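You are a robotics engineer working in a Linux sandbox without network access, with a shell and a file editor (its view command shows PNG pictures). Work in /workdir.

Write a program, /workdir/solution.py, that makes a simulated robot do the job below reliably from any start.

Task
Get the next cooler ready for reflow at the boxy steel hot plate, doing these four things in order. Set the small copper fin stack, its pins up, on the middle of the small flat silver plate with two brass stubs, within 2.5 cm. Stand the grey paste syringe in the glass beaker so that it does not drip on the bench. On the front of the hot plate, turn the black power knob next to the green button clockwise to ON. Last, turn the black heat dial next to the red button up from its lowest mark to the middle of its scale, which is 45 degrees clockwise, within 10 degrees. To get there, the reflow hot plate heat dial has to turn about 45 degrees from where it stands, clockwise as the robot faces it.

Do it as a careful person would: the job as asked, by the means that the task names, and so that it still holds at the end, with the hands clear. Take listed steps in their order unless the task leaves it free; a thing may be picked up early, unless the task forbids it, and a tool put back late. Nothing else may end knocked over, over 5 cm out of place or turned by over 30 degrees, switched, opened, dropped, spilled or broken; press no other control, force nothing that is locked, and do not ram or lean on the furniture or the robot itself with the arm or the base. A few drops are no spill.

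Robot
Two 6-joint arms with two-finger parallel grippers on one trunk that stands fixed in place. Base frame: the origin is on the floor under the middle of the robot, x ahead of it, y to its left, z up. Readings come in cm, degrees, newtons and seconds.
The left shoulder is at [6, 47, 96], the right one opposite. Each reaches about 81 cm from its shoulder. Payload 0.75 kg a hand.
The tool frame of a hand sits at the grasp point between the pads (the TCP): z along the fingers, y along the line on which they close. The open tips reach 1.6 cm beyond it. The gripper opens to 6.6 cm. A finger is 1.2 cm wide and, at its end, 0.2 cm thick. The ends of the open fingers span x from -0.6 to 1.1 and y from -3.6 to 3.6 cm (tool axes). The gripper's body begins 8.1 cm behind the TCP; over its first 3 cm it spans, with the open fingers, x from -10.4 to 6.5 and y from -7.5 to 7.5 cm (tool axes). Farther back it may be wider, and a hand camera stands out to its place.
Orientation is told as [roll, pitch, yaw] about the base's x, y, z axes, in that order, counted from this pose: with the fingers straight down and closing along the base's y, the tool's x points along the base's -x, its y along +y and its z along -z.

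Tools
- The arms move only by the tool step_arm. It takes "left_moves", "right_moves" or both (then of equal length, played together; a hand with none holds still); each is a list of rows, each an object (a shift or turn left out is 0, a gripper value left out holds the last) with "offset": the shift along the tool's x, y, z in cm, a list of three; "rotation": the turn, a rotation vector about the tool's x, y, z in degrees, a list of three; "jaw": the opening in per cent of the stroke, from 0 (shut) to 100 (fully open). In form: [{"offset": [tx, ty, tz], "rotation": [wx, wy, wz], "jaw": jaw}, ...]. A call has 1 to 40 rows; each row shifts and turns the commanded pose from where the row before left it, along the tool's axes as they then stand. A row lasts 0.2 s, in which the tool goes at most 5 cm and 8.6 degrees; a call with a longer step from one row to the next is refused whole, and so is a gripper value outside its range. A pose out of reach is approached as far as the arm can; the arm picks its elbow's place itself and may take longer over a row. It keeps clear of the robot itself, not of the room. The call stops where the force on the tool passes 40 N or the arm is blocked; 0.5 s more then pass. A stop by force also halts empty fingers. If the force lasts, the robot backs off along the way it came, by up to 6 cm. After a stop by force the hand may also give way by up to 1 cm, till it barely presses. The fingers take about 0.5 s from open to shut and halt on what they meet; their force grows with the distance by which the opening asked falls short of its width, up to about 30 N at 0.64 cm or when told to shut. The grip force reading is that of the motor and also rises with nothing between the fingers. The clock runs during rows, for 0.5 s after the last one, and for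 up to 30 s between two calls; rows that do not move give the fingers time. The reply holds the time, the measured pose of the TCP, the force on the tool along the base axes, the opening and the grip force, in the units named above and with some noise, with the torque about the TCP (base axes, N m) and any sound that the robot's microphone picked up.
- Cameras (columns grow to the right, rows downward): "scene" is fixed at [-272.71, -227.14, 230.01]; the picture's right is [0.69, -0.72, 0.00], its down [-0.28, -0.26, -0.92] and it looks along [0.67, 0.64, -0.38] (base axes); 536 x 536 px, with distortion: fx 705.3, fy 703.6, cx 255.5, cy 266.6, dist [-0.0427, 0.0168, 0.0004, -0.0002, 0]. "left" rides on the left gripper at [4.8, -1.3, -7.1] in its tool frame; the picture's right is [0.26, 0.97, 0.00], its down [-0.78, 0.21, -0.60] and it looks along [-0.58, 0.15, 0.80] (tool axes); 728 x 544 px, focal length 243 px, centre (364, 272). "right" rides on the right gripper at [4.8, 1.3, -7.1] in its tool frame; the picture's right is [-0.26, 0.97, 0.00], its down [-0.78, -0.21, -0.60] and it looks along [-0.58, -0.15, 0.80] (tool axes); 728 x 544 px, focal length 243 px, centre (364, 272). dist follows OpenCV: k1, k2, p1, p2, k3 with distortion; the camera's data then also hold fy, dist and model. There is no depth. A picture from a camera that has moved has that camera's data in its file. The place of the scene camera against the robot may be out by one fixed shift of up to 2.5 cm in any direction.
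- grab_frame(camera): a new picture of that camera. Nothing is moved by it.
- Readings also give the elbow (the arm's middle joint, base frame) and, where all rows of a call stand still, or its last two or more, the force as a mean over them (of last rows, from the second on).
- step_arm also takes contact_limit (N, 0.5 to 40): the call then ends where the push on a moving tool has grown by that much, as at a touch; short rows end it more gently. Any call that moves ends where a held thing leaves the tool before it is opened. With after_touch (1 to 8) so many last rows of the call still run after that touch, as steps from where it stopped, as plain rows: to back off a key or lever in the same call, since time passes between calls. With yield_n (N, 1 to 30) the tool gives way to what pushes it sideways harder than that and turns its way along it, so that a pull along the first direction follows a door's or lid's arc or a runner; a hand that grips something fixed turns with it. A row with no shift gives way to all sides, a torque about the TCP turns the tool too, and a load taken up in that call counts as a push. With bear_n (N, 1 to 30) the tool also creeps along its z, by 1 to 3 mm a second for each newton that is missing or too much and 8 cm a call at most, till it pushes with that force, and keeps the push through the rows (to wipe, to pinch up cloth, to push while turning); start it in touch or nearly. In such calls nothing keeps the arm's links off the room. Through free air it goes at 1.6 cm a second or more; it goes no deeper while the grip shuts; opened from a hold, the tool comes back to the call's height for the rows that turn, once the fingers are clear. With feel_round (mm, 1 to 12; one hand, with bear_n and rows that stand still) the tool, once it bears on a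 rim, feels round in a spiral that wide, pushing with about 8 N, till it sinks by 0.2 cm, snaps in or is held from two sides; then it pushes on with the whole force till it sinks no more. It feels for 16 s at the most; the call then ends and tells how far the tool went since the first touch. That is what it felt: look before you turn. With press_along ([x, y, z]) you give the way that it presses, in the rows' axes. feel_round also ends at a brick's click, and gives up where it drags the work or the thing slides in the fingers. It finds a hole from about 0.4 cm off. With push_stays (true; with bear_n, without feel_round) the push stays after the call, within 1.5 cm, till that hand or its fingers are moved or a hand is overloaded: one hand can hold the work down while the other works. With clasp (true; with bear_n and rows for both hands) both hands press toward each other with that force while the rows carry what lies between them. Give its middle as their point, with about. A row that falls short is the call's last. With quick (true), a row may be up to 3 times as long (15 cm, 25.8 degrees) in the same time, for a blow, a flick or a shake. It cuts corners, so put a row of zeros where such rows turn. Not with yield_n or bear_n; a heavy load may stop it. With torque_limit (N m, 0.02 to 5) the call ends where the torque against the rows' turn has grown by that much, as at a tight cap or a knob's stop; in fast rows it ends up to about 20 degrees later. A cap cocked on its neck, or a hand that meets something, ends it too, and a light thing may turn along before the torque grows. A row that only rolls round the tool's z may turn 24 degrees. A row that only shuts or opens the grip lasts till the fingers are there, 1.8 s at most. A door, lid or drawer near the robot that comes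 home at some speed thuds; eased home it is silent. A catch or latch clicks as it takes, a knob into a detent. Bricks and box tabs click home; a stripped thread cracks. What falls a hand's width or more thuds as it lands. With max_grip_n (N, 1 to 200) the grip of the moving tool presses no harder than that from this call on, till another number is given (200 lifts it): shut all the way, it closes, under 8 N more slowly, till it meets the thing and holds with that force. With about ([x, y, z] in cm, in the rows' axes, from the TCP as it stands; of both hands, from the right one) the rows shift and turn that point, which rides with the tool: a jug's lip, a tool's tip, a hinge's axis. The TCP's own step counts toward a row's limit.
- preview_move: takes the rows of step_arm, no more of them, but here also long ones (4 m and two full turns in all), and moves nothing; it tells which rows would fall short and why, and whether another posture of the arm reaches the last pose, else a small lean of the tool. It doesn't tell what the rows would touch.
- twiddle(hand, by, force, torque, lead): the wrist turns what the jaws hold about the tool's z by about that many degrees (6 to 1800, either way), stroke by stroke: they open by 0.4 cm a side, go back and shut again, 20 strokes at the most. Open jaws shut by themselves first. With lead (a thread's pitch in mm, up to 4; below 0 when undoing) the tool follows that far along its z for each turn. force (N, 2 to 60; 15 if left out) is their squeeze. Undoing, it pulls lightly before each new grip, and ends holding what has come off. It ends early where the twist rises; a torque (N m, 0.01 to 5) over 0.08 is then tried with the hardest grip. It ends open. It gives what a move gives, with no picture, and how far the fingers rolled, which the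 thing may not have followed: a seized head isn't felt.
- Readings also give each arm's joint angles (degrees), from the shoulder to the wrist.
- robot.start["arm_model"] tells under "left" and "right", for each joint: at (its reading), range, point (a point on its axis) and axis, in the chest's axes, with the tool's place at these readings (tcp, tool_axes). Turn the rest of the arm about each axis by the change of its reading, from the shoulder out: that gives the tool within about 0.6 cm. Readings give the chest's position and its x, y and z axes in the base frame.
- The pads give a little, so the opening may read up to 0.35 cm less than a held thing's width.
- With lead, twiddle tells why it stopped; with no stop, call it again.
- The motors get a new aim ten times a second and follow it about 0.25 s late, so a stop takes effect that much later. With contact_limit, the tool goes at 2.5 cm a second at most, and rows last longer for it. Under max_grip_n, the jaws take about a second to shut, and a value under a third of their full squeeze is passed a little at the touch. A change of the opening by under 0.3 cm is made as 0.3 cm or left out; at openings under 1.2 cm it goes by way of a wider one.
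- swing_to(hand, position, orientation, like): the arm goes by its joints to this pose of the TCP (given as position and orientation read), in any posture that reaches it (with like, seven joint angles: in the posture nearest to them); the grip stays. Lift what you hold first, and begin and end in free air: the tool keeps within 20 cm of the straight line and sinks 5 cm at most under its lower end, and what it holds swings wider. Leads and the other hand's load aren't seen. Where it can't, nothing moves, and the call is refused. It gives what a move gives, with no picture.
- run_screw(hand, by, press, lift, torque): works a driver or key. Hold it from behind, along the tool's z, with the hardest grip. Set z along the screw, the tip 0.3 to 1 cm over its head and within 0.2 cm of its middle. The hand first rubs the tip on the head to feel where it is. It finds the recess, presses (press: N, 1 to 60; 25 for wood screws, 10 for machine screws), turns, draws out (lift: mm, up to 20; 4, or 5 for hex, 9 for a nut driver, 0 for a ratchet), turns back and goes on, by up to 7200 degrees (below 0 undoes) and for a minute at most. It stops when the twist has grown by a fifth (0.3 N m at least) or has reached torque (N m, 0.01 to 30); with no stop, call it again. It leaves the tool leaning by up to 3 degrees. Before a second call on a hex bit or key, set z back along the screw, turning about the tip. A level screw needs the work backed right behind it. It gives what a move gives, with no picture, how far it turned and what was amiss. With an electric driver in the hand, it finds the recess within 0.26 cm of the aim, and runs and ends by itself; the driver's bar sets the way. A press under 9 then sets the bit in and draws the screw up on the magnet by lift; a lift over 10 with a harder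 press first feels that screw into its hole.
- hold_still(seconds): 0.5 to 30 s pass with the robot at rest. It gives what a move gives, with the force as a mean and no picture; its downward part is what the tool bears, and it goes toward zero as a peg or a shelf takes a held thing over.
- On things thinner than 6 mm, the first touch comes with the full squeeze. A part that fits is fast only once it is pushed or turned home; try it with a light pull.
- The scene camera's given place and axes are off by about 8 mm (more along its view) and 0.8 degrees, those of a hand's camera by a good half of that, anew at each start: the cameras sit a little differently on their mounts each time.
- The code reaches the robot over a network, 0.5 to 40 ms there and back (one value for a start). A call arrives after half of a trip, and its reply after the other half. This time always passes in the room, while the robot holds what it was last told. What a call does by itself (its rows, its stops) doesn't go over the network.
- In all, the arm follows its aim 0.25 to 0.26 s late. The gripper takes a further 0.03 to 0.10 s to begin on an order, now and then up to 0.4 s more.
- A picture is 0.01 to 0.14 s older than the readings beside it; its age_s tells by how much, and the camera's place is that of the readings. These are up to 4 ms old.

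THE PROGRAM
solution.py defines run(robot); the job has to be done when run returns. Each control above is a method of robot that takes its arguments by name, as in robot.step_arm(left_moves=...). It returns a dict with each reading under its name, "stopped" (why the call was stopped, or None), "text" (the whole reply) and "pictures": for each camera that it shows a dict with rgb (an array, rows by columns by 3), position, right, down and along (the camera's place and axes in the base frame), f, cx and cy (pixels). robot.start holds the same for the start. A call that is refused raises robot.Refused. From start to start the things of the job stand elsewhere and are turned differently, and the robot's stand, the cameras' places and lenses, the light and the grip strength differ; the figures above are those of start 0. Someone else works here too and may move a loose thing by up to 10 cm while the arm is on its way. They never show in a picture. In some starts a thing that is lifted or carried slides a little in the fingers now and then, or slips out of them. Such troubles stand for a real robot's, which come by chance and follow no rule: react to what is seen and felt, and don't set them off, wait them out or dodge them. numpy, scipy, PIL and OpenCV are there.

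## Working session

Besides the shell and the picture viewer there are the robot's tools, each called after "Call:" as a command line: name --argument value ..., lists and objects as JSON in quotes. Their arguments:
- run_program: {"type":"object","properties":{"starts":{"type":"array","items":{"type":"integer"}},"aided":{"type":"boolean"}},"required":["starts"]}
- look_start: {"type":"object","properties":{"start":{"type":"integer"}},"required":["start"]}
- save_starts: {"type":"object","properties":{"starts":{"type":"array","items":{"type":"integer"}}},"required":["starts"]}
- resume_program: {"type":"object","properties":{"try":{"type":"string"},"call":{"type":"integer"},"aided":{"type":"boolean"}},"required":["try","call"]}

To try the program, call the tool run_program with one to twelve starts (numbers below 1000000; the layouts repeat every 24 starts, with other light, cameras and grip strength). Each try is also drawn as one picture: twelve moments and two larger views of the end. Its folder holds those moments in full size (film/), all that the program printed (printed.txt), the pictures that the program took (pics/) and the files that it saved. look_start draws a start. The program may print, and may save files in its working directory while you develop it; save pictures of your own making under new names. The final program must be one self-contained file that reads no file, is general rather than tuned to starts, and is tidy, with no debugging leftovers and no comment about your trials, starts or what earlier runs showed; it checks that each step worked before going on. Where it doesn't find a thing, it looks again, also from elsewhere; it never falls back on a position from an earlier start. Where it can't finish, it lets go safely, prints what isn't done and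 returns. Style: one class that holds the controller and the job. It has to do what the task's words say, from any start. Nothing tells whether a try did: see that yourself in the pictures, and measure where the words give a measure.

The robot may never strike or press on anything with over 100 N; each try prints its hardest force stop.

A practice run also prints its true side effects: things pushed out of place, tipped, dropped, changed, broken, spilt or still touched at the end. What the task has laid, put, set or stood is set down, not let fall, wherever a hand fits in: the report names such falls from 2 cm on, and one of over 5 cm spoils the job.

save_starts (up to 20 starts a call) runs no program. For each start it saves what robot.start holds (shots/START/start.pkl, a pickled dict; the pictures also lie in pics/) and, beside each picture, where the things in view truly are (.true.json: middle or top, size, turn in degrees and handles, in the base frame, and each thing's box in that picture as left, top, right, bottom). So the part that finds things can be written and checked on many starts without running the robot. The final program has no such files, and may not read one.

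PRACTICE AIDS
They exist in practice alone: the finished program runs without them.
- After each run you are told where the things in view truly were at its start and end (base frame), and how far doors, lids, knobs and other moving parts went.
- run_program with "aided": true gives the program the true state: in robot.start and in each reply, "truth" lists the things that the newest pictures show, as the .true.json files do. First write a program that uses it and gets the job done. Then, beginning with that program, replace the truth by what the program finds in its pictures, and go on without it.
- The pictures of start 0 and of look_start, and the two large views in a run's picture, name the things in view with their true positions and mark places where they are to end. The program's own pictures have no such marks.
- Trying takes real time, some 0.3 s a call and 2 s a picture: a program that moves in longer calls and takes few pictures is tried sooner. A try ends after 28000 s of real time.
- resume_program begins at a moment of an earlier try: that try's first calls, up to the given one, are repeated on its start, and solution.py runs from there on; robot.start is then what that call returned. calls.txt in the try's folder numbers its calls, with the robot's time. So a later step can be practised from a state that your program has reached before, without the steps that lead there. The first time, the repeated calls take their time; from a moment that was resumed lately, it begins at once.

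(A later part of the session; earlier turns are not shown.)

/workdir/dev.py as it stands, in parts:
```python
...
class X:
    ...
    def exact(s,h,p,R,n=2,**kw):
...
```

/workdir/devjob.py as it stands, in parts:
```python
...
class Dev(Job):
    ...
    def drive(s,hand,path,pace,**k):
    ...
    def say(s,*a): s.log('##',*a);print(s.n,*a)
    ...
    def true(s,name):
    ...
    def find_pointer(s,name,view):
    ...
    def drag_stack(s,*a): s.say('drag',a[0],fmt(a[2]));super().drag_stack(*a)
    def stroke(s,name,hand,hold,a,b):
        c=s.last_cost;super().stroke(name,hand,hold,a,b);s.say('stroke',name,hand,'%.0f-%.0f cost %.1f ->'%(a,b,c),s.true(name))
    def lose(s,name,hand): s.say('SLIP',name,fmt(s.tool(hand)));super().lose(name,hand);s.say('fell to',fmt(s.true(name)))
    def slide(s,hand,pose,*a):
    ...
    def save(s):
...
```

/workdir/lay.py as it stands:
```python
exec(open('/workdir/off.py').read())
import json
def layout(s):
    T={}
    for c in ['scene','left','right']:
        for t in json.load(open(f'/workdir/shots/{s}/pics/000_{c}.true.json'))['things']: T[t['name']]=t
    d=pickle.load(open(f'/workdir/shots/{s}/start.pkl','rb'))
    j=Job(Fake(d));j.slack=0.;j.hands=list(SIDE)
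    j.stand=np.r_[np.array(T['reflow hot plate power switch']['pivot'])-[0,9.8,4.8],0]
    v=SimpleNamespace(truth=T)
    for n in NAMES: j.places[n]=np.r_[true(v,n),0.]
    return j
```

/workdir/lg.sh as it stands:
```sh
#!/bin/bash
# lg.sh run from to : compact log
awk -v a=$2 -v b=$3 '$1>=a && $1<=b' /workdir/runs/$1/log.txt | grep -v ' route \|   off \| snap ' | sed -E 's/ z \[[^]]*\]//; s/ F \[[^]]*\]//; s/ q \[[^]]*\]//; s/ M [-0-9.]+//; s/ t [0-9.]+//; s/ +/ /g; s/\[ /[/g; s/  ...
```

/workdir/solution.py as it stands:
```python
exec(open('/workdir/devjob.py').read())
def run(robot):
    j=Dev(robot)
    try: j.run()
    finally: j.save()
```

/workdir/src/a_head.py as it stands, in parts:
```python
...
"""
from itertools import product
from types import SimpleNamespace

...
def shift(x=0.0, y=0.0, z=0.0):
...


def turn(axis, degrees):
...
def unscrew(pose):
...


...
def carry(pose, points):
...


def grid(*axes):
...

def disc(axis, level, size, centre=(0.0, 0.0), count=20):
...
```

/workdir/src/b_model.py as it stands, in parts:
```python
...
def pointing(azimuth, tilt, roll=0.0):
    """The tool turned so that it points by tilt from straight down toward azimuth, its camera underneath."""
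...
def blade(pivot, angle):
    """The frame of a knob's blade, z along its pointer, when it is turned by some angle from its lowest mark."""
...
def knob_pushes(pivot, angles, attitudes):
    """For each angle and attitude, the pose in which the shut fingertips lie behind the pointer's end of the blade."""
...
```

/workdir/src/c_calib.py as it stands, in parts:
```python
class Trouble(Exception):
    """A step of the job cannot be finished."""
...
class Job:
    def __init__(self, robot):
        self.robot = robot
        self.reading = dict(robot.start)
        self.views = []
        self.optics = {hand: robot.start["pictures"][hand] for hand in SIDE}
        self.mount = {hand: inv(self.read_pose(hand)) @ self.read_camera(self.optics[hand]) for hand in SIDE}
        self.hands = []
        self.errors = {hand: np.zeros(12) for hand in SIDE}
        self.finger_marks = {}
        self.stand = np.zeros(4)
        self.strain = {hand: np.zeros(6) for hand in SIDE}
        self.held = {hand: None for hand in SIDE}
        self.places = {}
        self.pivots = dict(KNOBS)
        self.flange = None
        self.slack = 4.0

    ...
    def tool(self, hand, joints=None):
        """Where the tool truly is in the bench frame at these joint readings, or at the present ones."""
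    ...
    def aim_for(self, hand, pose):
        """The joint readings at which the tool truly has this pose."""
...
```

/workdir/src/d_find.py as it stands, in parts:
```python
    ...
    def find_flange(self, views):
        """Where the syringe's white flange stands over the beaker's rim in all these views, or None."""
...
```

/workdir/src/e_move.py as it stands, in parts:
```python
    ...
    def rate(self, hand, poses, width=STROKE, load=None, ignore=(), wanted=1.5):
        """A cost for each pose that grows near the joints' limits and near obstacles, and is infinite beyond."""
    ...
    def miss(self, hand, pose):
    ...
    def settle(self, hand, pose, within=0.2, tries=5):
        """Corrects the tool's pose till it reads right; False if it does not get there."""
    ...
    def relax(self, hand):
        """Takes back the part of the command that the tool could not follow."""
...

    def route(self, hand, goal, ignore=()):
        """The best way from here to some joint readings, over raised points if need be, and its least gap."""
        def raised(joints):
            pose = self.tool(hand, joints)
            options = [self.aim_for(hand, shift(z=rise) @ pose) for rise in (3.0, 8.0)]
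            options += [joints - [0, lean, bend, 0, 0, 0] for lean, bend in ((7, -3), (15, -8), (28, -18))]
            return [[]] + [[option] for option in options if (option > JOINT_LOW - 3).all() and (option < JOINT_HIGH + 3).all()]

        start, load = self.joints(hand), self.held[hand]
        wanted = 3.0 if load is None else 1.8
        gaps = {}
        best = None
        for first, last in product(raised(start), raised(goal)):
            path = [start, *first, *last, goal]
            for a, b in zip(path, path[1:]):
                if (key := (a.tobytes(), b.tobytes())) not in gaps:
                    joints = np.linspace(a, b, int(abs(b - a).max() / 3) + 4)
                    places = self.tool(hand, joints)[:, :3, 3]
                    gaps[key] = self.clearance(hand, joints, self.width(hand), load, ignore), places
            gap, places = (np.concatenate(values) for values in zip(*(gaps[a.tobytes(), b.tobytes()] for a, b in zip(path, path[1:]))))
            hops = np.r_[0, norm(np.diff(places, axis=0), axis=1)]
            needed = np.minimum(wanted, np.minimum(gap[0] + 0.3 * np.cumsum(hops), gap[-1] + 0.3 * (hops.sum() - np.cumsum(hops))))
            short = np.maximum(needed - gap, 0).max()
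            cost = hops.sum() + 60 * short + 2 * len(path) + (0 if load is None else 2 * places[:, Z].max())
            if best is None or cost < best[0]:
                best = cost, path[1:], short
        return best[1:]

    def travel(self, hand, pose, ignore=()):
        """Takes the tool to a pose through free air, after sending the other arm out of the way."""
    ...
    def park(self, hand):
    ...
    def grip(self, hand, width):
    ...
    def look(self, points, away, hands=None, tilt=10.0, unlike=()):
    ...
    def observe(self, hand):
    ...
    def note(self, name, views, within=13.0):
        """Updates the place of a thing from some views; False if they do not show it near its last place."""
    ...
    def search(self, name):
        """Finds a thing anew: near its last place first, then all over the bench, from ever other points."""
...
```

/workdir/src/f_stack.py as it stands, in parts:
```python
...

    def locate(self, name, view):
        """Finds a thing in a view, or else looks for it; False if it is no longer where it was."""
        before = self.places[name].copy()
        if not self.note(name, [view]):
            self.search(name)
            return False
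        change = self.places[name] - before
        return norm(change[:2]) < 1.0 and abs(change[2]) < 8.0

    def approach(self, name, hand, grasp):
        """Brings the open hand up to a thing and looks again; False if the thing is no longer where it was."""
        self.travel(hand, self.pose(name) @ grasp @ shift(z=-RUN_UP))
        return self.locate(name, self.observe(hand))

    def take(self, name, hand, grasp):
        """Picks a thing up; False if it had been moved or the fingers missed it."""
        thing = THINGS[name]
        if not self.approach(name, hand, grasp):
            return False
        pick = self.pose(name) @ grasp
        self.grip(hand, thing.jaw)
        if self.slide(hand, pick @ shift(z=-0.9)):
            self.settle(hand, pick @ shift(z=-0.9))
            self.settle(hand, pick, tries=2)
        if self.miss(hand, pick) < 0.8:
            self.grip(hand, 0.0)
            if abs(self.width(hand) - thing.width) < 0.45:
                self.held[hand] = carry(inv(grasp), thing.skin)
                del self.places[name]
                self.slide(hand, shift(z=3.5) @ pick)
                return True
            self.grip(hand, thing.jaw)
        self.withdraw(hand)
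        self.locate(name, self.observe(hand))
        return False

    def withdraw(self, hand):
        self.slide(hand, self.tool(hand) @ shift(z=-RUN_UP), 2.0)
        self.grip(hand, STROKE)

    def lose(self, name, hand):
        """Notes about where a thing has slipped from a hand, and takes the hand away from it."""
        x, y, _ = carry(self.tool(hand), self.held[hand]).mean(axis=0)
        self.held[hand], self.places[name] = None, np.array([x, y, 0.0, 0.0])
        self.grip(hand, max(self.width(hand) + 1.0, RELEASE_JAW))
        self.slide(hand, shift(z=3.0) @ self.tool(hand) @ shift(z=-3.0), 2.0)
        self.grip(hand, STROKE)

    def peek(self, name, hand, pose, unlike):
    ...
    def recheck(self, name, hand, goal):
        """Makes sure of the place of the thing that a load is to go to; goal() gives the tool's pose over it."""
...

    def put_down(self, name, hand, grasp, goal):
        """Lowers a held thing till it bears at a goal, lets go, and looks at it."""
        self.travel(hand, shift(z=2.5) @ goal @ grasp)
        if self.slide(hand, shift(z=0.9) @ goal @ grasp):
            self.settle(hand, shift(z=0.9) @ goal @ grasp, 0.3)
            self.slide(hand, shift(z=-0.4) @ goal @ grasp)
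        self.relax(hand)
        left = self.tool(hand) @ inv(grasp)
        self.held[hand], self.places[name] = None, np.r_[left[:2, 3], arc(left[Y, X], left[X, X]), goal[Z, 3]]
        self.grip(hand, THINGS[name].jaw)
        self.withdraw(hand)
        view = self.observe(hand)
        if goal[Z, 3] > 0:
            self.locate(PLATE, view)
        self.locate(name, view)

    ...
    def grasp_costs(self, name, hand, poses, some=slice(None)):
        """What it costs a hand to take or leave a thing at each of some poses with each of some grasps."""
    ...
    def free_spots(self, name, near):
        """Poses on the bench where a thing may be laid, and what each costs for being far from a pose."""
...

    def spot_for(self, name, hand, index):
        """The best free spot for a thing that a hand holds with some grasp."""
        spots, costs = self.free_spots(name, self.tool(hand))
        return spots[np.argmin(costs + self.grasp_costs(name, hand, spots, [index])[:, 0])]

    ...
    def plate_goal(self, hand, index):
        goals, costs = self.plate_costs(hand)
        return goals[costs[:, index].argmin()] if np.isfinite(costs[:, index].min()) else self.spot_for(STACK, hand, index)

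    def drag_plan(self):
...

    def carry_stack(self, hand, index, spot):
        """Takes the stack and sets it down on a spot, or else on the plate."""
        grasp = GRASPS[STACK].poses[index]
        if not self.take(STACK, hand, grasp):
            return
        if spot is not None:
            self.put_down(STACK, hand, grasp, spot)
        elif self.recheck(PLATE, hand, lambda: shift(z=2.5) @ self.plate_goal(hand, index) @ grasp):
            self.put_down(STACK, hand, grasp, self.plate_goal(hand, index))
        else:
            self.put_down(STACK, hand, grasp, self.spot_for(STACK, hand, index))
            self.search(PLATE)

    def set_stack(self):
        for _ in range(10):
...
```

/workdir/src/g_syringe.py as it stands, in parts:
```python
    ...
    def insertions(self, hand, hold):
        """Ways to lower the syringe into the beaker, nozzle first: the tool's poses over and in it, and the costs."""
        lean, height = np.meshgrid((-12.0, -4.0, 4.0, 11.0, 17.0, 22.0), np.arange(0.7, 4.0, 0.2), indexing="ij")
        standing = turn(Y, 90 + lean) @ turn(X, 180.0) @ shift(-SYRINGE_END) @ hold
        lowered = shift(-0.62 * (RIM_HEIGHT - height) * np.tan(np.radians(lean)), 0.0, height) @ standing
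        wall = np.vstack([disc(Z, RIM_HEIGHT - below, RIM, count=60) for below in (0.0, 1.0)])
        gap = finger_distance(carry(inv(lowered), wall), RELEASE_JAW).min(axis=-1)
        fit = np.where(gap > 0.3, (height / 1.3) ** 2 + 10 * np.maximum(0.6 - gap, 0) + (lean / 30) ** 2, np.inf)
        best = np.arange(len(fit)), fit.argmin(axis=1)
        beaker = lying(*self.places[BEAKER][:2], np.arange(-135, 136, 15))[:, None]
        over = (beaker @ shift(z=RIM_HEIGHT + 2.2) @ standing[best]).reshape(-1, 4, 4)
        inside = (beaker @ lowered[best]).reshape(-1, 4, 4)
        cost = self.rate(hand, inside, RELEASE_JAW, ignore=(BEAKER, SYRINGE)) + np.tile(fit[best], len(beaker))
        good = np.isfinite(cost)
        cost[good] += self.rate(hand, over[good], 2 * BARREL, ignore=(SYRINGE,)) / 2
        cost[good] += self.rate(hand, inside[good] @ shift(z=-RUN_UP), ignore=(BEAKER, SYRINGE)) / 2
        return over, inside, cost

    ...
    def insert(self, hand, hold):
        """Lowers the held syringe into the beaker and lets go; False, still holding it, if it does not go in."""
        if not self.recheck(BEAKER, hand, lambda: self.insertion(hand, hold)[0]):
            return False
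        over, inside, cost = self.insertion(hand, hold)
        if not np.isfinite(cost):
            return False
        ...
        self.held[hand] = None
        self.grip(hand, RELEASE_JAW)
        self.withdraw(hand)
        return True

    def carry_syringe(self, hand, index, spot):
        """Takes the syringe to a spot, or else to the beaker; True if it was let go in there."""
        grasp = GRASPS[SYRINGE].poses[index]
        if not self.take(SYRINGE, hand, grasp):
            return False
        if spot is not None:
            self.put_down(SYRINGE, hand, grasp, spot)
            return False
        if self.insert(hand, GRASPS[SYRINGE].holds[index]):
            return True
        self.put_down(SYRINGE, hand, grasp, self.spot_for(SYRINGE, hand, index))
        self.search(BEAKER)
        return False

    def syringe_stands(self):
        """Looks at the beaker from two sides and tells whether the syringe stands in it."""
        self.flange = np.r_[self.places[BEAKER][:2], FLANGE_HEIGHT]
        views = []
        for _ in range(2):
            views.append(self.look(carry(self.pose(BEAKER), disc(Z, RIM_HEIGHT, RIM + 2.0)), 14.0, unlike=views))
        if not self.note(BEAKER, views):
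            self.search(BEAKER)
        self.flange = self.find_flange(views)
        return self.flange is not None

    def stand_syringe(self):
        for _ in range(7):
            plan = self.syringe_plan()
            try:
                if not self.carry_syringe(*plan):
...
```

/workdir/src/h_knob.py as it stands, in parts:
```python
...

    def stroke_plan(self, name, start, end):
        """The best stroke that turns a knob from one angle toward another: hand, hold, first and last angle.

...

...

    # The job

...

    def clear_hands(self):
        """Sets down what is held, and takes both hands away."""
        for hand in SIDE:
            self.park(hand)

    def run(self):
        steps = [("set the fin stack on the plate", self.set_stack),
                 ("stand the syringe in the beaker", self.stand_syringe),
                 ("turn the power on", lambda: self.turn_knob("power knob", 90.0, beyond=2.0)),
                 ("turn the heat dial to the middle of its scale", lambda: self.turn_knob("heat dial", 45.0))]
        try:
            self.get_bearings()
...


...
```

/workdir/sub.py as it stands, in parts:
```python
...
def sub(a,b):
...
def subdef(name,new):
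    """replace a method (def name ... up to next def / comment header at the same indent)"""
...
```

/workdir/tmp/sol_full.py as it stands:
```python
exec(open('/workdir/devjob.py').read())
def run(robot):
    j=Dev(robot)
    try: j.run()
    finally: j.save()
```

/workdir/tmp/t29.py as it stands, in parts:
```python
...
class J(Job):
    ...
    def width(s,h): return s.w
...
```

```bash
cd /workdir && python3 - <<'E'
from sub import *
sub('''    def route(self, hand, goal, ignore=()):''','''    def reach_in(self, hand, pose, jaw):
        """Sets the jaws and advances along the fingers to a pose; False if it does not get there."""
        self.grip(hand, jaw)
        if self.slide(hand, pose @ shift(z=-1.0)):
            self.settle(hand, pose @ shift(z=-1.0))
            self.settle(hand, pose, tries=2)
        return self.miss(hand, pose) < 0.75

    def withdraw(self, hand):
        self.slide(hand, self.tool(hand) @ shift(z=-RUN_UP), 2.0)
        self.grip(hand, STROKE)

    def route(self, hand, goal, ignore=()):''')
sub('''    def withdraw(self, hand):
        self.slide(hand, self.tool(hand) @ shift(z=-RUN_UP), 2.0)
        self.grip(hand, STROKE)

    def lose(''','''    def lose(''')
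sub('''        self.grip(hand, thing.jaw)
        if self.slide(hand, pick @ shift(z=-0.9)):
            self.settle(hand, pick @ shift(z=-0.9))
            self.settle(hand, pick, tries=2)
        if self.miss(hand, pick) < 0.8:
''','''        if self.reach_in(hand, pick, thing.jaw):
''')
subdef('locate','''
    def locate(self, name, view):
        """Checks the place of a thing in a view; False if it has changed. A large change calls for more views."""
        before = self.places[name].copy()
        found = self.note(name, [view])
        moved, turned = norm((self.places[name] - before)[:2]), abs(self.places[name][2] - before[2])
        if not found or moved > 2.5 or turned > 20.0:
            self.places[name] = before
            self.search(name)
            return False
        return moved < 1.0 and turned < 8.0
''')
s=open('src/h_knob.py').read()
a=s.index('    def stroke_plan');b=s.index('    # The job')
s=s[:a]+'''    def twist_plan(self, name, start, end):
        """The cost, the hand and the details of the best twist of a knob from one angle toward another.

        The jaws shut at a first angle, which brings the blade in line with them, and turn it to a last one.
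        """
        angles = np.linspace(start, end, int(abs(end - start) / 10) + 2)
        poses = (blade(self.pivots[name], angles)[:, None] @ KNOB_HOLDS).reshape(-1, 4, 4)
        plans = []
        for hand in self.hands:
            near, far = (self.rate(hand, tools, KNOB_JAW, ignore=(name,), wanted=1.0).reshape(len(angles), -1)
                         for tools in (poses, poses @ shift(z=-RUN_UP)))
            for first, last in product(range(len(angles)), range(1, len(angles))):
                lead, rest = abs(angles[first] - start), abs(end - angles[last])
                if first <= last and lead <= 46:
                    costs = near[first:last + 1].max(axis=0) + (far[first] + far[last]) / 4 + KNOB_HOLD_COSTS
                    costs += (lead / 28) ** 2 + rest / 12 + 2.0 * (rest > 0)
                    plans.append((costs.min(), hand, KNOB_HOLDS[costs.argmin()], angles[first], angles[last]))
        return min(plans, key=lambda plan: plan[0])

    def twist(self, name, hand, hold, first, last):
        """Grips a knob's blade and turns it; False if the fingers did not get hold of it."""
        self.travel(hand, blade(self.pivots[name], first) @ hold @ shift(z=-RUN_UP))
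        self.find_pointer(name, self.observe(hand))
        pivot = self.pivots[name]
        held = self.reach_in(hand, blade(pivot, first) @ hold, KNOB_JAW)
        if held:
            self.grip(hand, 0.0)
            held = self.width(hand) > 0.5
            self.strain[hand] = np.zeros(6)
            for _ in range(2):
                rest = -unscrew(inv(blade(pivot, last)) @ self.tool(hand) @ inv(hold))[3 + X]
                steps = shift(*pivot) @ turn(X, np.linspace(0.0, rest, int(abs(rest) / 6) + 2)[1:]) @ shift(*-pivot)
                if abs(rest) < 1.5 or not self.drive(hand, list(self.aim_for(hand, steps @ self.tool(hand))), 1.2):
                    break
            self.relax(hand)
            self.grip(hand, KNOB_JAW)
        self.withdraw(hand)
        return held

    def push_plan(self, name, start, end):
        """The same for pushing the blade on clockwise with a fingertip, which needs less room but is less exact."""
        azimuth, tilt, roll = grid(np.arange(-60, 61, 15), (35, 50, 65, 80), np.arange(-90, 91, 30)).T
        attitudes, first = pointing(azimuth, tilt, roll), start - 30.0
        poses = knob_pushes(self.pivots[name], np.linspace(first, end, 4), attitudes).reshape(-1, 4, 4)
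        plans = []
        for hand in self.hands:
            near, far = (self.rate(hand, tools, jaw, ignore=(name,), wanted=1.0).reshape(4, -1).max(axis=0)
                         for tools, jaw in ((poses, 0.0), (poses @ shift(z=-RUN_UP), STROKE)))
            costs = near + far / 2 + (azimuth / 45) ** 2 + ((tilt - 65) / 35) ** 2 + (roll / 120) ** 2
            costs += 2.0 + (end - start) / 15 if end > start else np.inf
            plans.append((costs.min(), hand, attitudes[costs.argmin()], first, end))
        return min(plans, key=lambda plan: plan[0])

    def push(self, name, hand, attitude, first, last):
        """Pushes a knob's blade round with the shut fingertips; False if they did not get behind it."""
        def poses():
            return knob_pushes(self.pivots[name], np.linspace(first, last, int((last - first) / 20) + 2), attitude)[:, 0]

        self.travel(hand, poses()[0] @ shift(z=-RUN_UP))
        self.find_pointer(name, self.observe(hand))
        behind = self.reach_in(hand, poses()[0], 0.0)
        if behind:
            for pose in poses()[1:]:
                self.strain[hand] = np.zeros(6)
                self.settle(hand, pose, 0.12, 2)
            self.relax(hand)
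        self.withdraw(hand)
        return behind

    def read_knob(self, name, hand, felt):
        """The angle of a knob by its pointer, or else as it was felt."""
        views = [self.observe(hand)]
        while (angle := self.find_pointer(name, views[-1])) is None and len(views) < 4:
            views.append(self.look(disc(X, -2.0, 2.5) + KNOBS[name], 9.0, tilt=65.0, unlike=views))
        return felt if angle is None else angle

    def turn_knob(self, name, goal, against_stop=False):
        """Turns a knob from its lowest mark to an angle. Against a stop it aims a little beyond."""
        angle = 0.0
        for _ in range(6):
            strokes = [(self.twist_plan(name, angle, goal + 2.0 * against_stop), self.twist),
                       (self.push_plan(name, angle, goal + 8.0 * against_stop), self.push)]
            (cost, hand, *plan), stroke = min(strokes, key=lambda option: option[0][0])
            self.last_cost = cost
            if not np.isfinite(cost):
                raise Trouble(f"the {name} is out of reach")
            felt = plan[-1] if stroke(name, hand, *plan) else angle
            angle = self.read_knob(name, hand, felt)
            if min(angle - goal, 0.0) > -4.0 if against_stop else abs(angle - goal) < 5.0:
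                return
        raise Trouble(f"the {name} stays at {angle:.0f} degrees")

'''+s[b:]
s=s.replace('self.turn_knob("power knob", 90.0, beyond=2.0)','self.turn_knob("power knob", 90.0, against_stop=True)')
s=s.replace('''            if min(angle - goal, 0.0) > -4.0 if against_stop else abs(angle - goal) < 5.0:
''','''            if angle > goal - 4.0 and (against_stop or angle < goal + 4.0):
''')
open('src/h_knob.py','w').write(s)
s=open('devjob.py').read()
a=s.index('    def stroke(');b=s.index('    def lose(')
s=s[:a]+'''    def twist(s,name,hand,hold,a,b):
        c=s.last_cost;r=super().twist(name,hand,hold,a,b);s.say('twist',name,hand,'%.0f-%.0f cost %.1f ->'%(a,b,c),s.true(name),r);return r
    def push(s,name,hand,hold,a,b):
        c=s.last_cost;r=super().push(name,hand,hold,a,b);s.say('push',name,hand,'%.0f-%.0f cost %.1f ->'%(a,b,c),s.true(name),r);return r
'''+s[b:]
open('devjob.py','w').write(s)
E
cat > tmp/t25.py <<'E'
exec(open('/workdir/lay.py').read())
for s in map(int,sys.argv[1:]):
    j=layout(s);t=time.time();j.places[STACK]=j.places[PLATE]+[0,0,0,1.4];out=[];j.flange=np.r_[j.places[BEAKER][:2],10.7]
    del j.places[SYRINGE]
    for name,end,st in (('power knob',90,1),('heat dial',45,0)):
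        a=0
        for k in range(5):
            p,q=j.twist_plan(name,a,end+2*st),j.push_plan(name,a,end+8*st);c,h,_,f,b=p if p[0]<q[0] else q
            out.append(f'{"tw" if p[0]<q[0] else "PUSH"} {h[0]} {f:.0f}->{b:.0f} ({p[0]:.1f}/{q[0]:.1f})');a=b
            if a>=end-4: break
        out.append('|')
    print(s,*out,'%.0f s'%(time.time()-t),flush=True)
E
python3 tmp/t25.py $(seq 0 23); ./lg.sh 015_start15 112 140 190
```

```text
0 tw r 28->64 (7.1/9.7) tw r 83->92 (2.1/5.2) | tw r 9->45 (0.5/5.3) | 6 s
1 tw l 28->46 (8.2/10.4) tw l 83->92 (5.2/6.6) | tw r 9->45 (0.5/5.0) | 5 s
2 tw r 18->92 (4.0/8.8) | tw r 0->45 (0.4/5.2) | 6 s
3 tw l 18->92 (1.7/8.8) | tw r 9->45 (0.5/5.0) | 8 s
4 tw l 28->92 (1.9/8.8) | PUSH l -30->45 (6.6/6.5) | 7 s
5 tw l 37->92 (2.5/8.6) | tw r 0->45 (0.3/5.2) | 6 s
6 tw l 37->92 (3.3/8.8) | tw r 18->45 (1.0/5.2) | 4 s
7 tw l 37->74 (6.5/9.0) PUSH l 44->98 (5.5/3.8) | tw r 9->45 (0.3/5.0) | 5 s
8 tw l 18->92 (2.9/9.7) | tw l 18->45 (1.5/5.4) | 6 s
9 tw l 28->92 (1.9/8.8) | tw l 18->27 (6.3/6.5) tw r 45->45 (4.5/4.6) | 8 s
10 tw l 46->92 (6.9/9.2) | tw r 0->45 (0.3/5.3) | 4 s
11 tw l 28->92 (3.7/8.8) | tw r 0->45 (0.2/5.1) | 6 s
12 tw l 18->64 (6.2/9.4) PUSH l 34->98 (4.6/4.4) | tw r 0->45 (0.0/5.0) | 9 s
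13 tw l 28->92 (1.8/8.6) | tw r 27->45 (3.3/9.0) | 6 s
14 tw l 18->92 (3.0/8.6) | tw r 0->45 (0.2/5.4) | 6 s
15 tw r 28->64 (7.1/9.7) tw r 83->92 (2.1/5.2) | tw r 9->45 (0.7/5.4) | 5 s
16 tw l 37->92 (4.0/8.8) | tw r 0->45 (0.2/5.1) | 7 s
17 tw r 28->74 (7.3/10.5) tw r 74->92 (1.1/4.1) | tw r 0->45 (0.0/5.0) | 6 s
18 tw l 28->92 (3.1/8.8) | tw r 0->45 (0.0/5.0) | 6 s
19 tw l 18->64 (6.7/9.2) tw r 83->92 (2.4/4.5) | tw r 9->45 (0.4/5.2) | 5 s
20 tw l 28->64 (6.0/9.3) tw l 64->74 (4.4/4.4) PUSH l 44->98 (4.8/3.8) | tw r 18->45 (1.4/5.9) | 5 s
21 tw r 28->74 (7.3/10.5) tw r 74->92 (1.1/4.1) | tw r 18->45 (4.1/11.4) | 5 s
22 tw l 18->92 (1.9/8.8) | tw l 18->45 (1.7/5.4) | 4 s
23 tw l 37->92 (3.0/8.8) | tw r 18->45 (0.6/5.2) | 4 s
112 right 1 p [-3.87 -1.11 4.02] w 1.8 30.7 S [-4. -5.2 2.1 -105. 14.] inhand [0.1 0.05 0.35]
113 right 1 p [-3.86 -1.14 4.62] w 1.8 31.1 S [-4. -5.2 2.7 -105. 14.] inhand [0.08 0.06 0.33]
114 right 2 p [-3.73 -1.33 5.93] w 1.8 30.7 S [-3.8 -5.5 4. -105. 14.] inhand [0.18 -0.01 0.36]
115 right 31 p [-27.95 -12.75 21.45] w 1.77 30.8 S [-31. -11.9 18.3 161. 21.] inhand [0.02 -0.25 0.42]
116 right 1 p [-27.96 -12.75 21.43] w 1.77 30.9 S [-31. -11.9 18.3 161. 21.] inhand [-0.01 -0.25 0.41]
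117 find beaker [117] [-23.09 -8.5 7.87 0.] true [-23.2 -8.5 -68.] [0.96, 0.16, 0.17, 0.23, 0.16, 1.11]
118 right 22 p [-21.82 -10.1 20.82] w 1.74 31.1 S [-21.3 -10.7 16.2 137. 68.] inhand [0.19 -0.05 0.61]
119 right 1 p [-21.9 -9.81 20.68] w 1.74 30.7 S [-21.4 -10.4 16. 138. 68.] inhand [0.25 -0.06 0.59]
120 right 2 p [-22.02 -9.54 19.83] w 1.74 30.6 S [-21.5 -10.1 15.2 137. 68.] inhand [0.2 -0.04 0.59]
121 right 2 p [-22.13 -9.54 18.19] w 1.74 31.5 S [-21.6 -10.1 13.6 138. 68.] inhand [0.17 -0.01 0.56]
122 right 1 p [-22.34 -9.33 17.68] w 1.74 31.3 S [-21.8 -9.9 13.1 138. 68.] inhand [0.15 -0.03 0.58]
123 right 2 p [-22.45 -9.09 16.5] w 1.74 30.8 S [-21.9 -9.6 11.9 138. 68.] inhand [0.17 0.03 0.55]
124 right 1 p [-22.62 -8.97 15.33] w 1.74 30.7 S [-22.1 -9.5 10.7 138. 68.] inhand [0.21 0.02 0.56]
125 right 1 p [-22.72 -8.96 14.19] w 1.74 30.9 S [-22.2 -9.5 9.6 138. 68.] inhand [0.17 -0.01 0.57]
126 right 1 p [-22.98 -8.64 13.2] w 1.74 31.4 S [-22.5 -9.1 8.6 138. 68.] inhand [0.2 0.01 0.48]
127 right 1 p [-23.13 -8.5 12.24] w 1.74 30.8 S [-22.6 -9. 7.7 138. 68.] inhand [0.13 0.02 0.52]
128 right 2 p [-23.18 -8.42 10.86] w 1.74 31.3 S [-22.7 -8.9 6.3 137. 68.] inhand [0.15 0.01 0.47]
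129 right 2 p [-23.19 -8.43 10.72] w 4.05 0.1 S [-22.4 -8.6 5.7 145. 70.]
130 right 2 p [-24.12 -7.6 10.75] w 4.05 0.0 S [-22.8 -8. 5.7 149. 70.]
130 ## moved beaker [-23.2 -8.5 4.8] [-23.6 -8. 4.7] hand P[-24.1 -7.6 10.7]
131 right 2 p [-25.2 -6.28 11.39] w 4.05 0.0 S [-22.8 -8. 5.7 149. 70.]
132 right 2 p [-26.27 -5.23 11.84] w 4.05 0.0 S [-22.8 -8. 5.7 149. 70.]
133 right 2 p [-27.3 -4.37 11.91] w 4.05 0.1 S [-22.8 -8. 5.7 149. 70.]
134 right 2 p [-27.35 -4.32 11.86] w 6.6 0.1 S [-22.8 -8. 5.7 149. 70.]
135 right 12 p [-27.93 -3.85 21.9] w 6.6 0.0 S [-22.8 -8. 5.7 149. 70.]
136 right 1 p [-27.94 -3.83 21.93] w 6.6 0.0 S [-22.8 -8. 5.7 149. 70.]
138 right 5 p [-22.8 -9.04 23.79] w 6.6 0.1 S [-22.8 -8. 5.7 149. 70.]
139 right 1 p [-22.73 -9.05 23.77] w 6.6 0.0 S [-22.8 -8. 5.7 149. 70.]
140 find beaker [137, 140] [-23.62 -8.01 0.08 0.] true [-23.6 -8. -63.] [0.77, 0.1, 0.12, 0.2, 0.08, 0.94]
140 ## flange [-21.5 -8.4 10.7] 0.58 true [-22.8 -8. 5.7 149. 70.]
140 ## state power.pkl
```

```bash
cd /workdir && python3 - <<'E'
from sub import *
subdef('withdraw','''
    def withdraw(self, hand, rise=0.0):
        self.slide(hand, shift(z=rise) @ self.tool(hand) @ shift(z=-RUN_UP), 2.0)
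        self.grip(hand, STROKE)
''')
sub('''        self.slide(hand, shift(z=3.0) @ self.tool(hand) @ shift(z=-3.0), 2.0)
        self.grip(hand, STROKE)
''','''        self.withdraw(hand, 2.0)
''')
sub('''        self.grip(hand, RELEASE_JAW)
        self.withdraw(hand)
''','''        self.grip(hand, RELEASE_JAW)
        self.withdraw(hand, 2.0)
''')
sub("np.where(gap > 0.3, (height / 1.3) ** 2 + 10 * np.maximum(0.6 - gap, 0)","np.where(gap > 0.4, (height / 1.4) ** 2 + 8 * np.maximum(0.8 - gap, 0)")
sub('''            strokes = [(self.twist_plan(name, angle, goal + 2.0 * against_stop), self.twist),
                       (self.push_plan(name, angle, goal + 8.0 * against_stop), self.push)]
            (cost, hand, *plan), stroke = min(strokes, key=lambda option: option[0][0])
''','''            twist = self.twist_plan(name, angle, goal + 2.0 * against_stop)
            push = self.push_plan(name, angle, goal + 8.0 * against_stop)
            pushing = push[0] + (1.5 if against_stop else 6.0) < twist[0]
            stroke, (cost, hand, *plan) = (self.push, push) if pushing else (self.twist, twist)
''')
sub("costs += 2.0 + (end - start) / 15 if end > start else np.inf","costs += (end - start) / 15 if end > start else np.inf")
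# take / put_down by index
sub('''    def take(self, name, hand, grasp):
        """Picks a thing up; False if it had been moved or the fingers missed it."""
        thing = THINGS[name]
''','''    def take(self, name, hand, index):
        """Picks a thing up with one of its grasps; False if it had been moved or the fingers missed it."""
        thing, grasp = THINGS[name], GRASPS[name].poses[index]
''')
sub('''                self.held[hand] = carry(inv(grasp), thing.skin)
''','''                self.held[hand], self.taken = carry(inv(grasp), thing.skin), (name, hand, index)
''')
sub('''        self.held = {hand: None for hand in SIDE}
''','''        self.held = {hand: None for hand in SIDE}
        self.taken = None
''')
sub('''    def put_down(self, name, hand, grasp, goal):
        """Lowers a held thing till it bears at a goal, lets go, and looks at it."""
''','''    def put_down(self, goal=None):
        """Lowers the held thing till it bears at a goal, or else on a free spot, lets go, and looks at it."""
        name, hand, index = self.taken
        goal, grasp = self.free_spot() if goal is None else goal, GRASPS[name].poses[index]
''')
subdef('spot_for','''
    def free_spot(self):
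        """The best free spot for the held thing."""
        name, hand, index = self.taken
        spots, costs = self.free_spots(name, self.tool(hand))
        costs = costs + self.grasp_costs(name, hand, spots, [index])[:, 0]
        if not np.isfinite(costs).any():
            raise Trouble(f"there is no room for the {name}")
        return spots[costs.argmin()]
''')
sub("else self.spot_for(STACK, hand, index)\n","else self.free_spot()\n")
subdef('carry_stack','''
    def carry_stack(self, hand, index, spot):
        """Takes the stack and sets it down on a spot, or else on the plate."""
        grasp = GRASPS[STACK].poses[index]
        if not self.take(STACK, hand, index):
            return
        if spot is not None:
            self.put_down(spot)
        elif self.recheck(PLATE, hand, lambda: shift(z=2.5) @ self.plate_goal(hand, index) @ grasp):
            self.put_down(self.plate_goal(hand, index))
        else:
            self.put_down()
            self.search(PLATE)
''')
subdef('carry_syringe','''
    def carry_syringe(self, hand, index, spot):
        """Takes the syringe to a spot, or else to the beaker; True if it was let go in there."""
        if not self.take(SYRINGE, hand, index):
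            return False
        if spot is None and self.insert(hand, GRASPS[SYRINGE].holds[index]):
            return True
        self.put_down(spot)
        if spot is None:
            self.search(BEAKER)
        return False
''')
subdef('syringe_stands','''
    def syringe_stands(self):
        """Looks at the beaker from several sides and tells whether the syringe stands in it."""
        views = []
        for _ in range(2):
            self.flange = np.r_[self.places[BEAKER][:2], FLANGE_HEIGHT]
            for _ in range(2):
                views.append(self.look(carry(self.pose(BEAKER), disc(Z, RIM_HEIGHT, RIM + 2.0)), 14.0, unlike=views))
            if not self.note(BEAKER, views[-2:]):
                self.search(BEAKER)
            self.flange = self.find_flange(views[-2:])
            if self.flange is not None:
                return True
        return False
''')
subdef('clear_hands','''
    def clear_hands(self):
        """Sets down what is still held, and takes both hands away."""
        for hand in SIDE:
            with suppress(Trouble, Slip, self.robot.Refused):
                if self.held[hand] is not None:
                    self.put_down()
        for hand in SIDE:
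            with suppress(Trouble, Slip, self.robot.Refused):
                self.park(hand)
''')
sub("from itertools import product\n","from contextlib import suppress\nfrom itertools import product\n")
E
cat tmp/t26.py
```

```text
exec(open('/workdir/lay.py').read())
G=grid((1, -1), np.arange(-20, 41, 10), (0.0, 1.2, 3.2, 5.2), SYRINGE_LEANS)
for s in map(int,sys.argv[1:]):
    j=layout(s);t=time.time();out=[]
    for k in range(4):
        takes={h:j.grasp_costs(STACK,h,j.pose(STACK)[None])[0] for h in j.hands}
        if min(c.min() for c in takes.values())>4:
            h,touch,pull=j.drag_plan();j.places[STACK][:2]+=pull[:2,3];out.append('drag');continue
        h,i,spot=j.carry_plan(STACK,takes,{h:j.plate_costs(h)[1].min(axis=0) for h in j.hands},5.)
        out.append('%s %.1f'%(h[0],j.last_cost))
        if spot is None: break
        j.places[STACK]=np.r_[spot[:2,3],arc(spot[1,0],spot[0,0]),0]
    j.places[STACK]=j.places[PLATE]+[0,0,0,1.4];out.append('|')
    for k in range(3):
        try: h,i,spot=j.syringe_plan()
        except Trouble as e: out.append(str(e));break
        out.append('%s %s %.1f'%(h[0],G[i],j.last_cost))
        if spot is None: break
        j.places[SYRINGE]=np.r_[spot[:2,3],arc(spot[1,0],spot[0,0]),0];out.append(j.places[SYRINGE])
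    print(s,*out,'%.0f s'%(time.time()-t),flush=True)
```

```bash
cd /workdir && cat > tmp/sol_resume.py <<'E'
exec(open('/workdir/devjob.py').read())
def run(robot):
    j=Dev(robot,'/workdir/runs/015_start12/power.pkl')
    try:
        j.turn_knob('power knob',90.,against_stop=True);j.turn_knob('heat dial',45.);j.clear_hands()
    finally: j.save()
E
cp tmp/sol_resume.py solution.py; sed -n 120,127p runs/015_start12/calls.txt | cut -c1-120
```

```text
120 294.8 s step_arm
121 294.9 s grab_frame
122 301.6 s step_arm
123 302.4 s step_arm
124 302.4 s grab_frame
125 308.6 s step_arm
126 315.0 s step_arm
127 315.7 s step_arm
```

Call:
resume_program --try "015_start12" --call 124 --aided true

```text
start 12: the program ran to its end; ended at 422 s after 75 calls; force stops 0; side effects: none; picture: runs/016_start12/film.png
truly, at the start (base frame, cm): pasted fin stack middle [49.8, -21.8, 86.1], turned -80.0 degrees; dull cold plate middle [51.4, 4.6, 85.7], turned -27.0 degrees; paste syringe middle [34.8, -10.9, 85.9], turned 63.0 degrees; glass beaker middle [31.6, -35.5, 89.7], turned -174.0 degrees; force stand middle [-148.1, -17.8, 97.5], turned -90.0 degrees; reflow hot plate power switch middle [56.8, 4.8, 89.8], turned to 0.0 degrees (shut 0.0, open 90.0); reflow hot plate heat dial middle [56.8, -15.8, 91.0], turned to 0.0 degrees (shut 0.0, open 90.0); new filter cartridge middle [45.0, 52.0, 87.0], turned -87.0 degrees; fume extractor filter door middle [63.2, 49.5, 100.6], turned to 0.0 degrees (shut 0.0, open 110.0); contact thermometer middle [42.5, -38.2, 86.2], turned 70.0 degrees; fume extractor power switch middle [62.8, 56.0, 91.0], turned to 0.0 degrees (shut 0.0, open 90.0); reflow hot plate stop button middle [57.3, -8.4,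 89.8], slid to -0.0 (shut 0.0, open 0.4)
truly, at the end (base frame, cm): pasted fin stack middle [50.2, 4.5, 87.5], turned -161.0 degrees; dull cold plate middle [51.4, 4.6, 85.7], turned -26.0 degrees; paste syringe middle [31.4, -34.6, 90.7], turned -90.0 degrees; glass beaker middle [31.6, -35.5, 89.7], turned -174.0 degrees; force stand middle [-148.1, -17.8, 97.5], turned -90.0 degrees; reflow hot plate power switch middle [56.8, 4.8, 89.8], turned to 90.0 degrees (shut 0.0, open 90.0); reflow hot plate heat dial middle [56.8, -15.8, 91.0], turned to 45.7 degrees (shut 0.0, open 90.0); contact thermometer middle [42.5, -38.2, 86.2], turned 70.0 degrees; new filter cartridge middle [45.0, 52.0, 87.0], turned -87.0 degrees; fume extractor filter door middle [63.2, 49.5, 100.6], turned to 0.0 degrees (shut 0.0, open 110.0)
truly, parts that move: reflow hot plate power switch turns from 0 (shut) to 90 (open) degrees: 0 at the start, 0 to 90 on the way, 90 at the end; reflow hot plate heat dial turns from 0 (shut) to 90 (open) degrees: 0 at the start, 0 to 45.7 on the way, 45.7 at the end; fume extractor filter door turns from 0 (shut) to 110 (open) degrees: 0 at the start, 0 to 0 on the way, 0 at the end; fume extractor power switch turns from 0 (shut) to 90 (open) degrees: 0 at the start, 0 to 0 on the way, 0 at the end; reflow hot plate stop button slides from 0 (shut) to 4 (open) mm: -0 at the start, -0 to -0 on the way, -0 at the end; soldering bench solder drawer slides from 0 (shut) to 384 (open) mm: 0 at the start, 0 to 0 on the way, 0 at the end; soldering bench fins drawer slides from 0 (shut) to 384 (open) mm: 0 at the start, 0 to 0 on the way, 0 at the end; reflow hot plate start button slides from 0 (shut) to 4 (open) mm: -0 at the start, -0 to -0 on the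 way, -0 at the end
143 twist power knob left 28-55 cost 6.4 -> 54.8 True
170 push power knob left 25-98 cost 3.1 -> 90.0 True
196 twist heat dial right 0-45 cost 0.0 -> 45.7 True
199 real 135 s, cpu 34, clock 422
```

```bash
cd /workdir && cp tmp/sol_full.py solution.py
```

```text
(no output)
```

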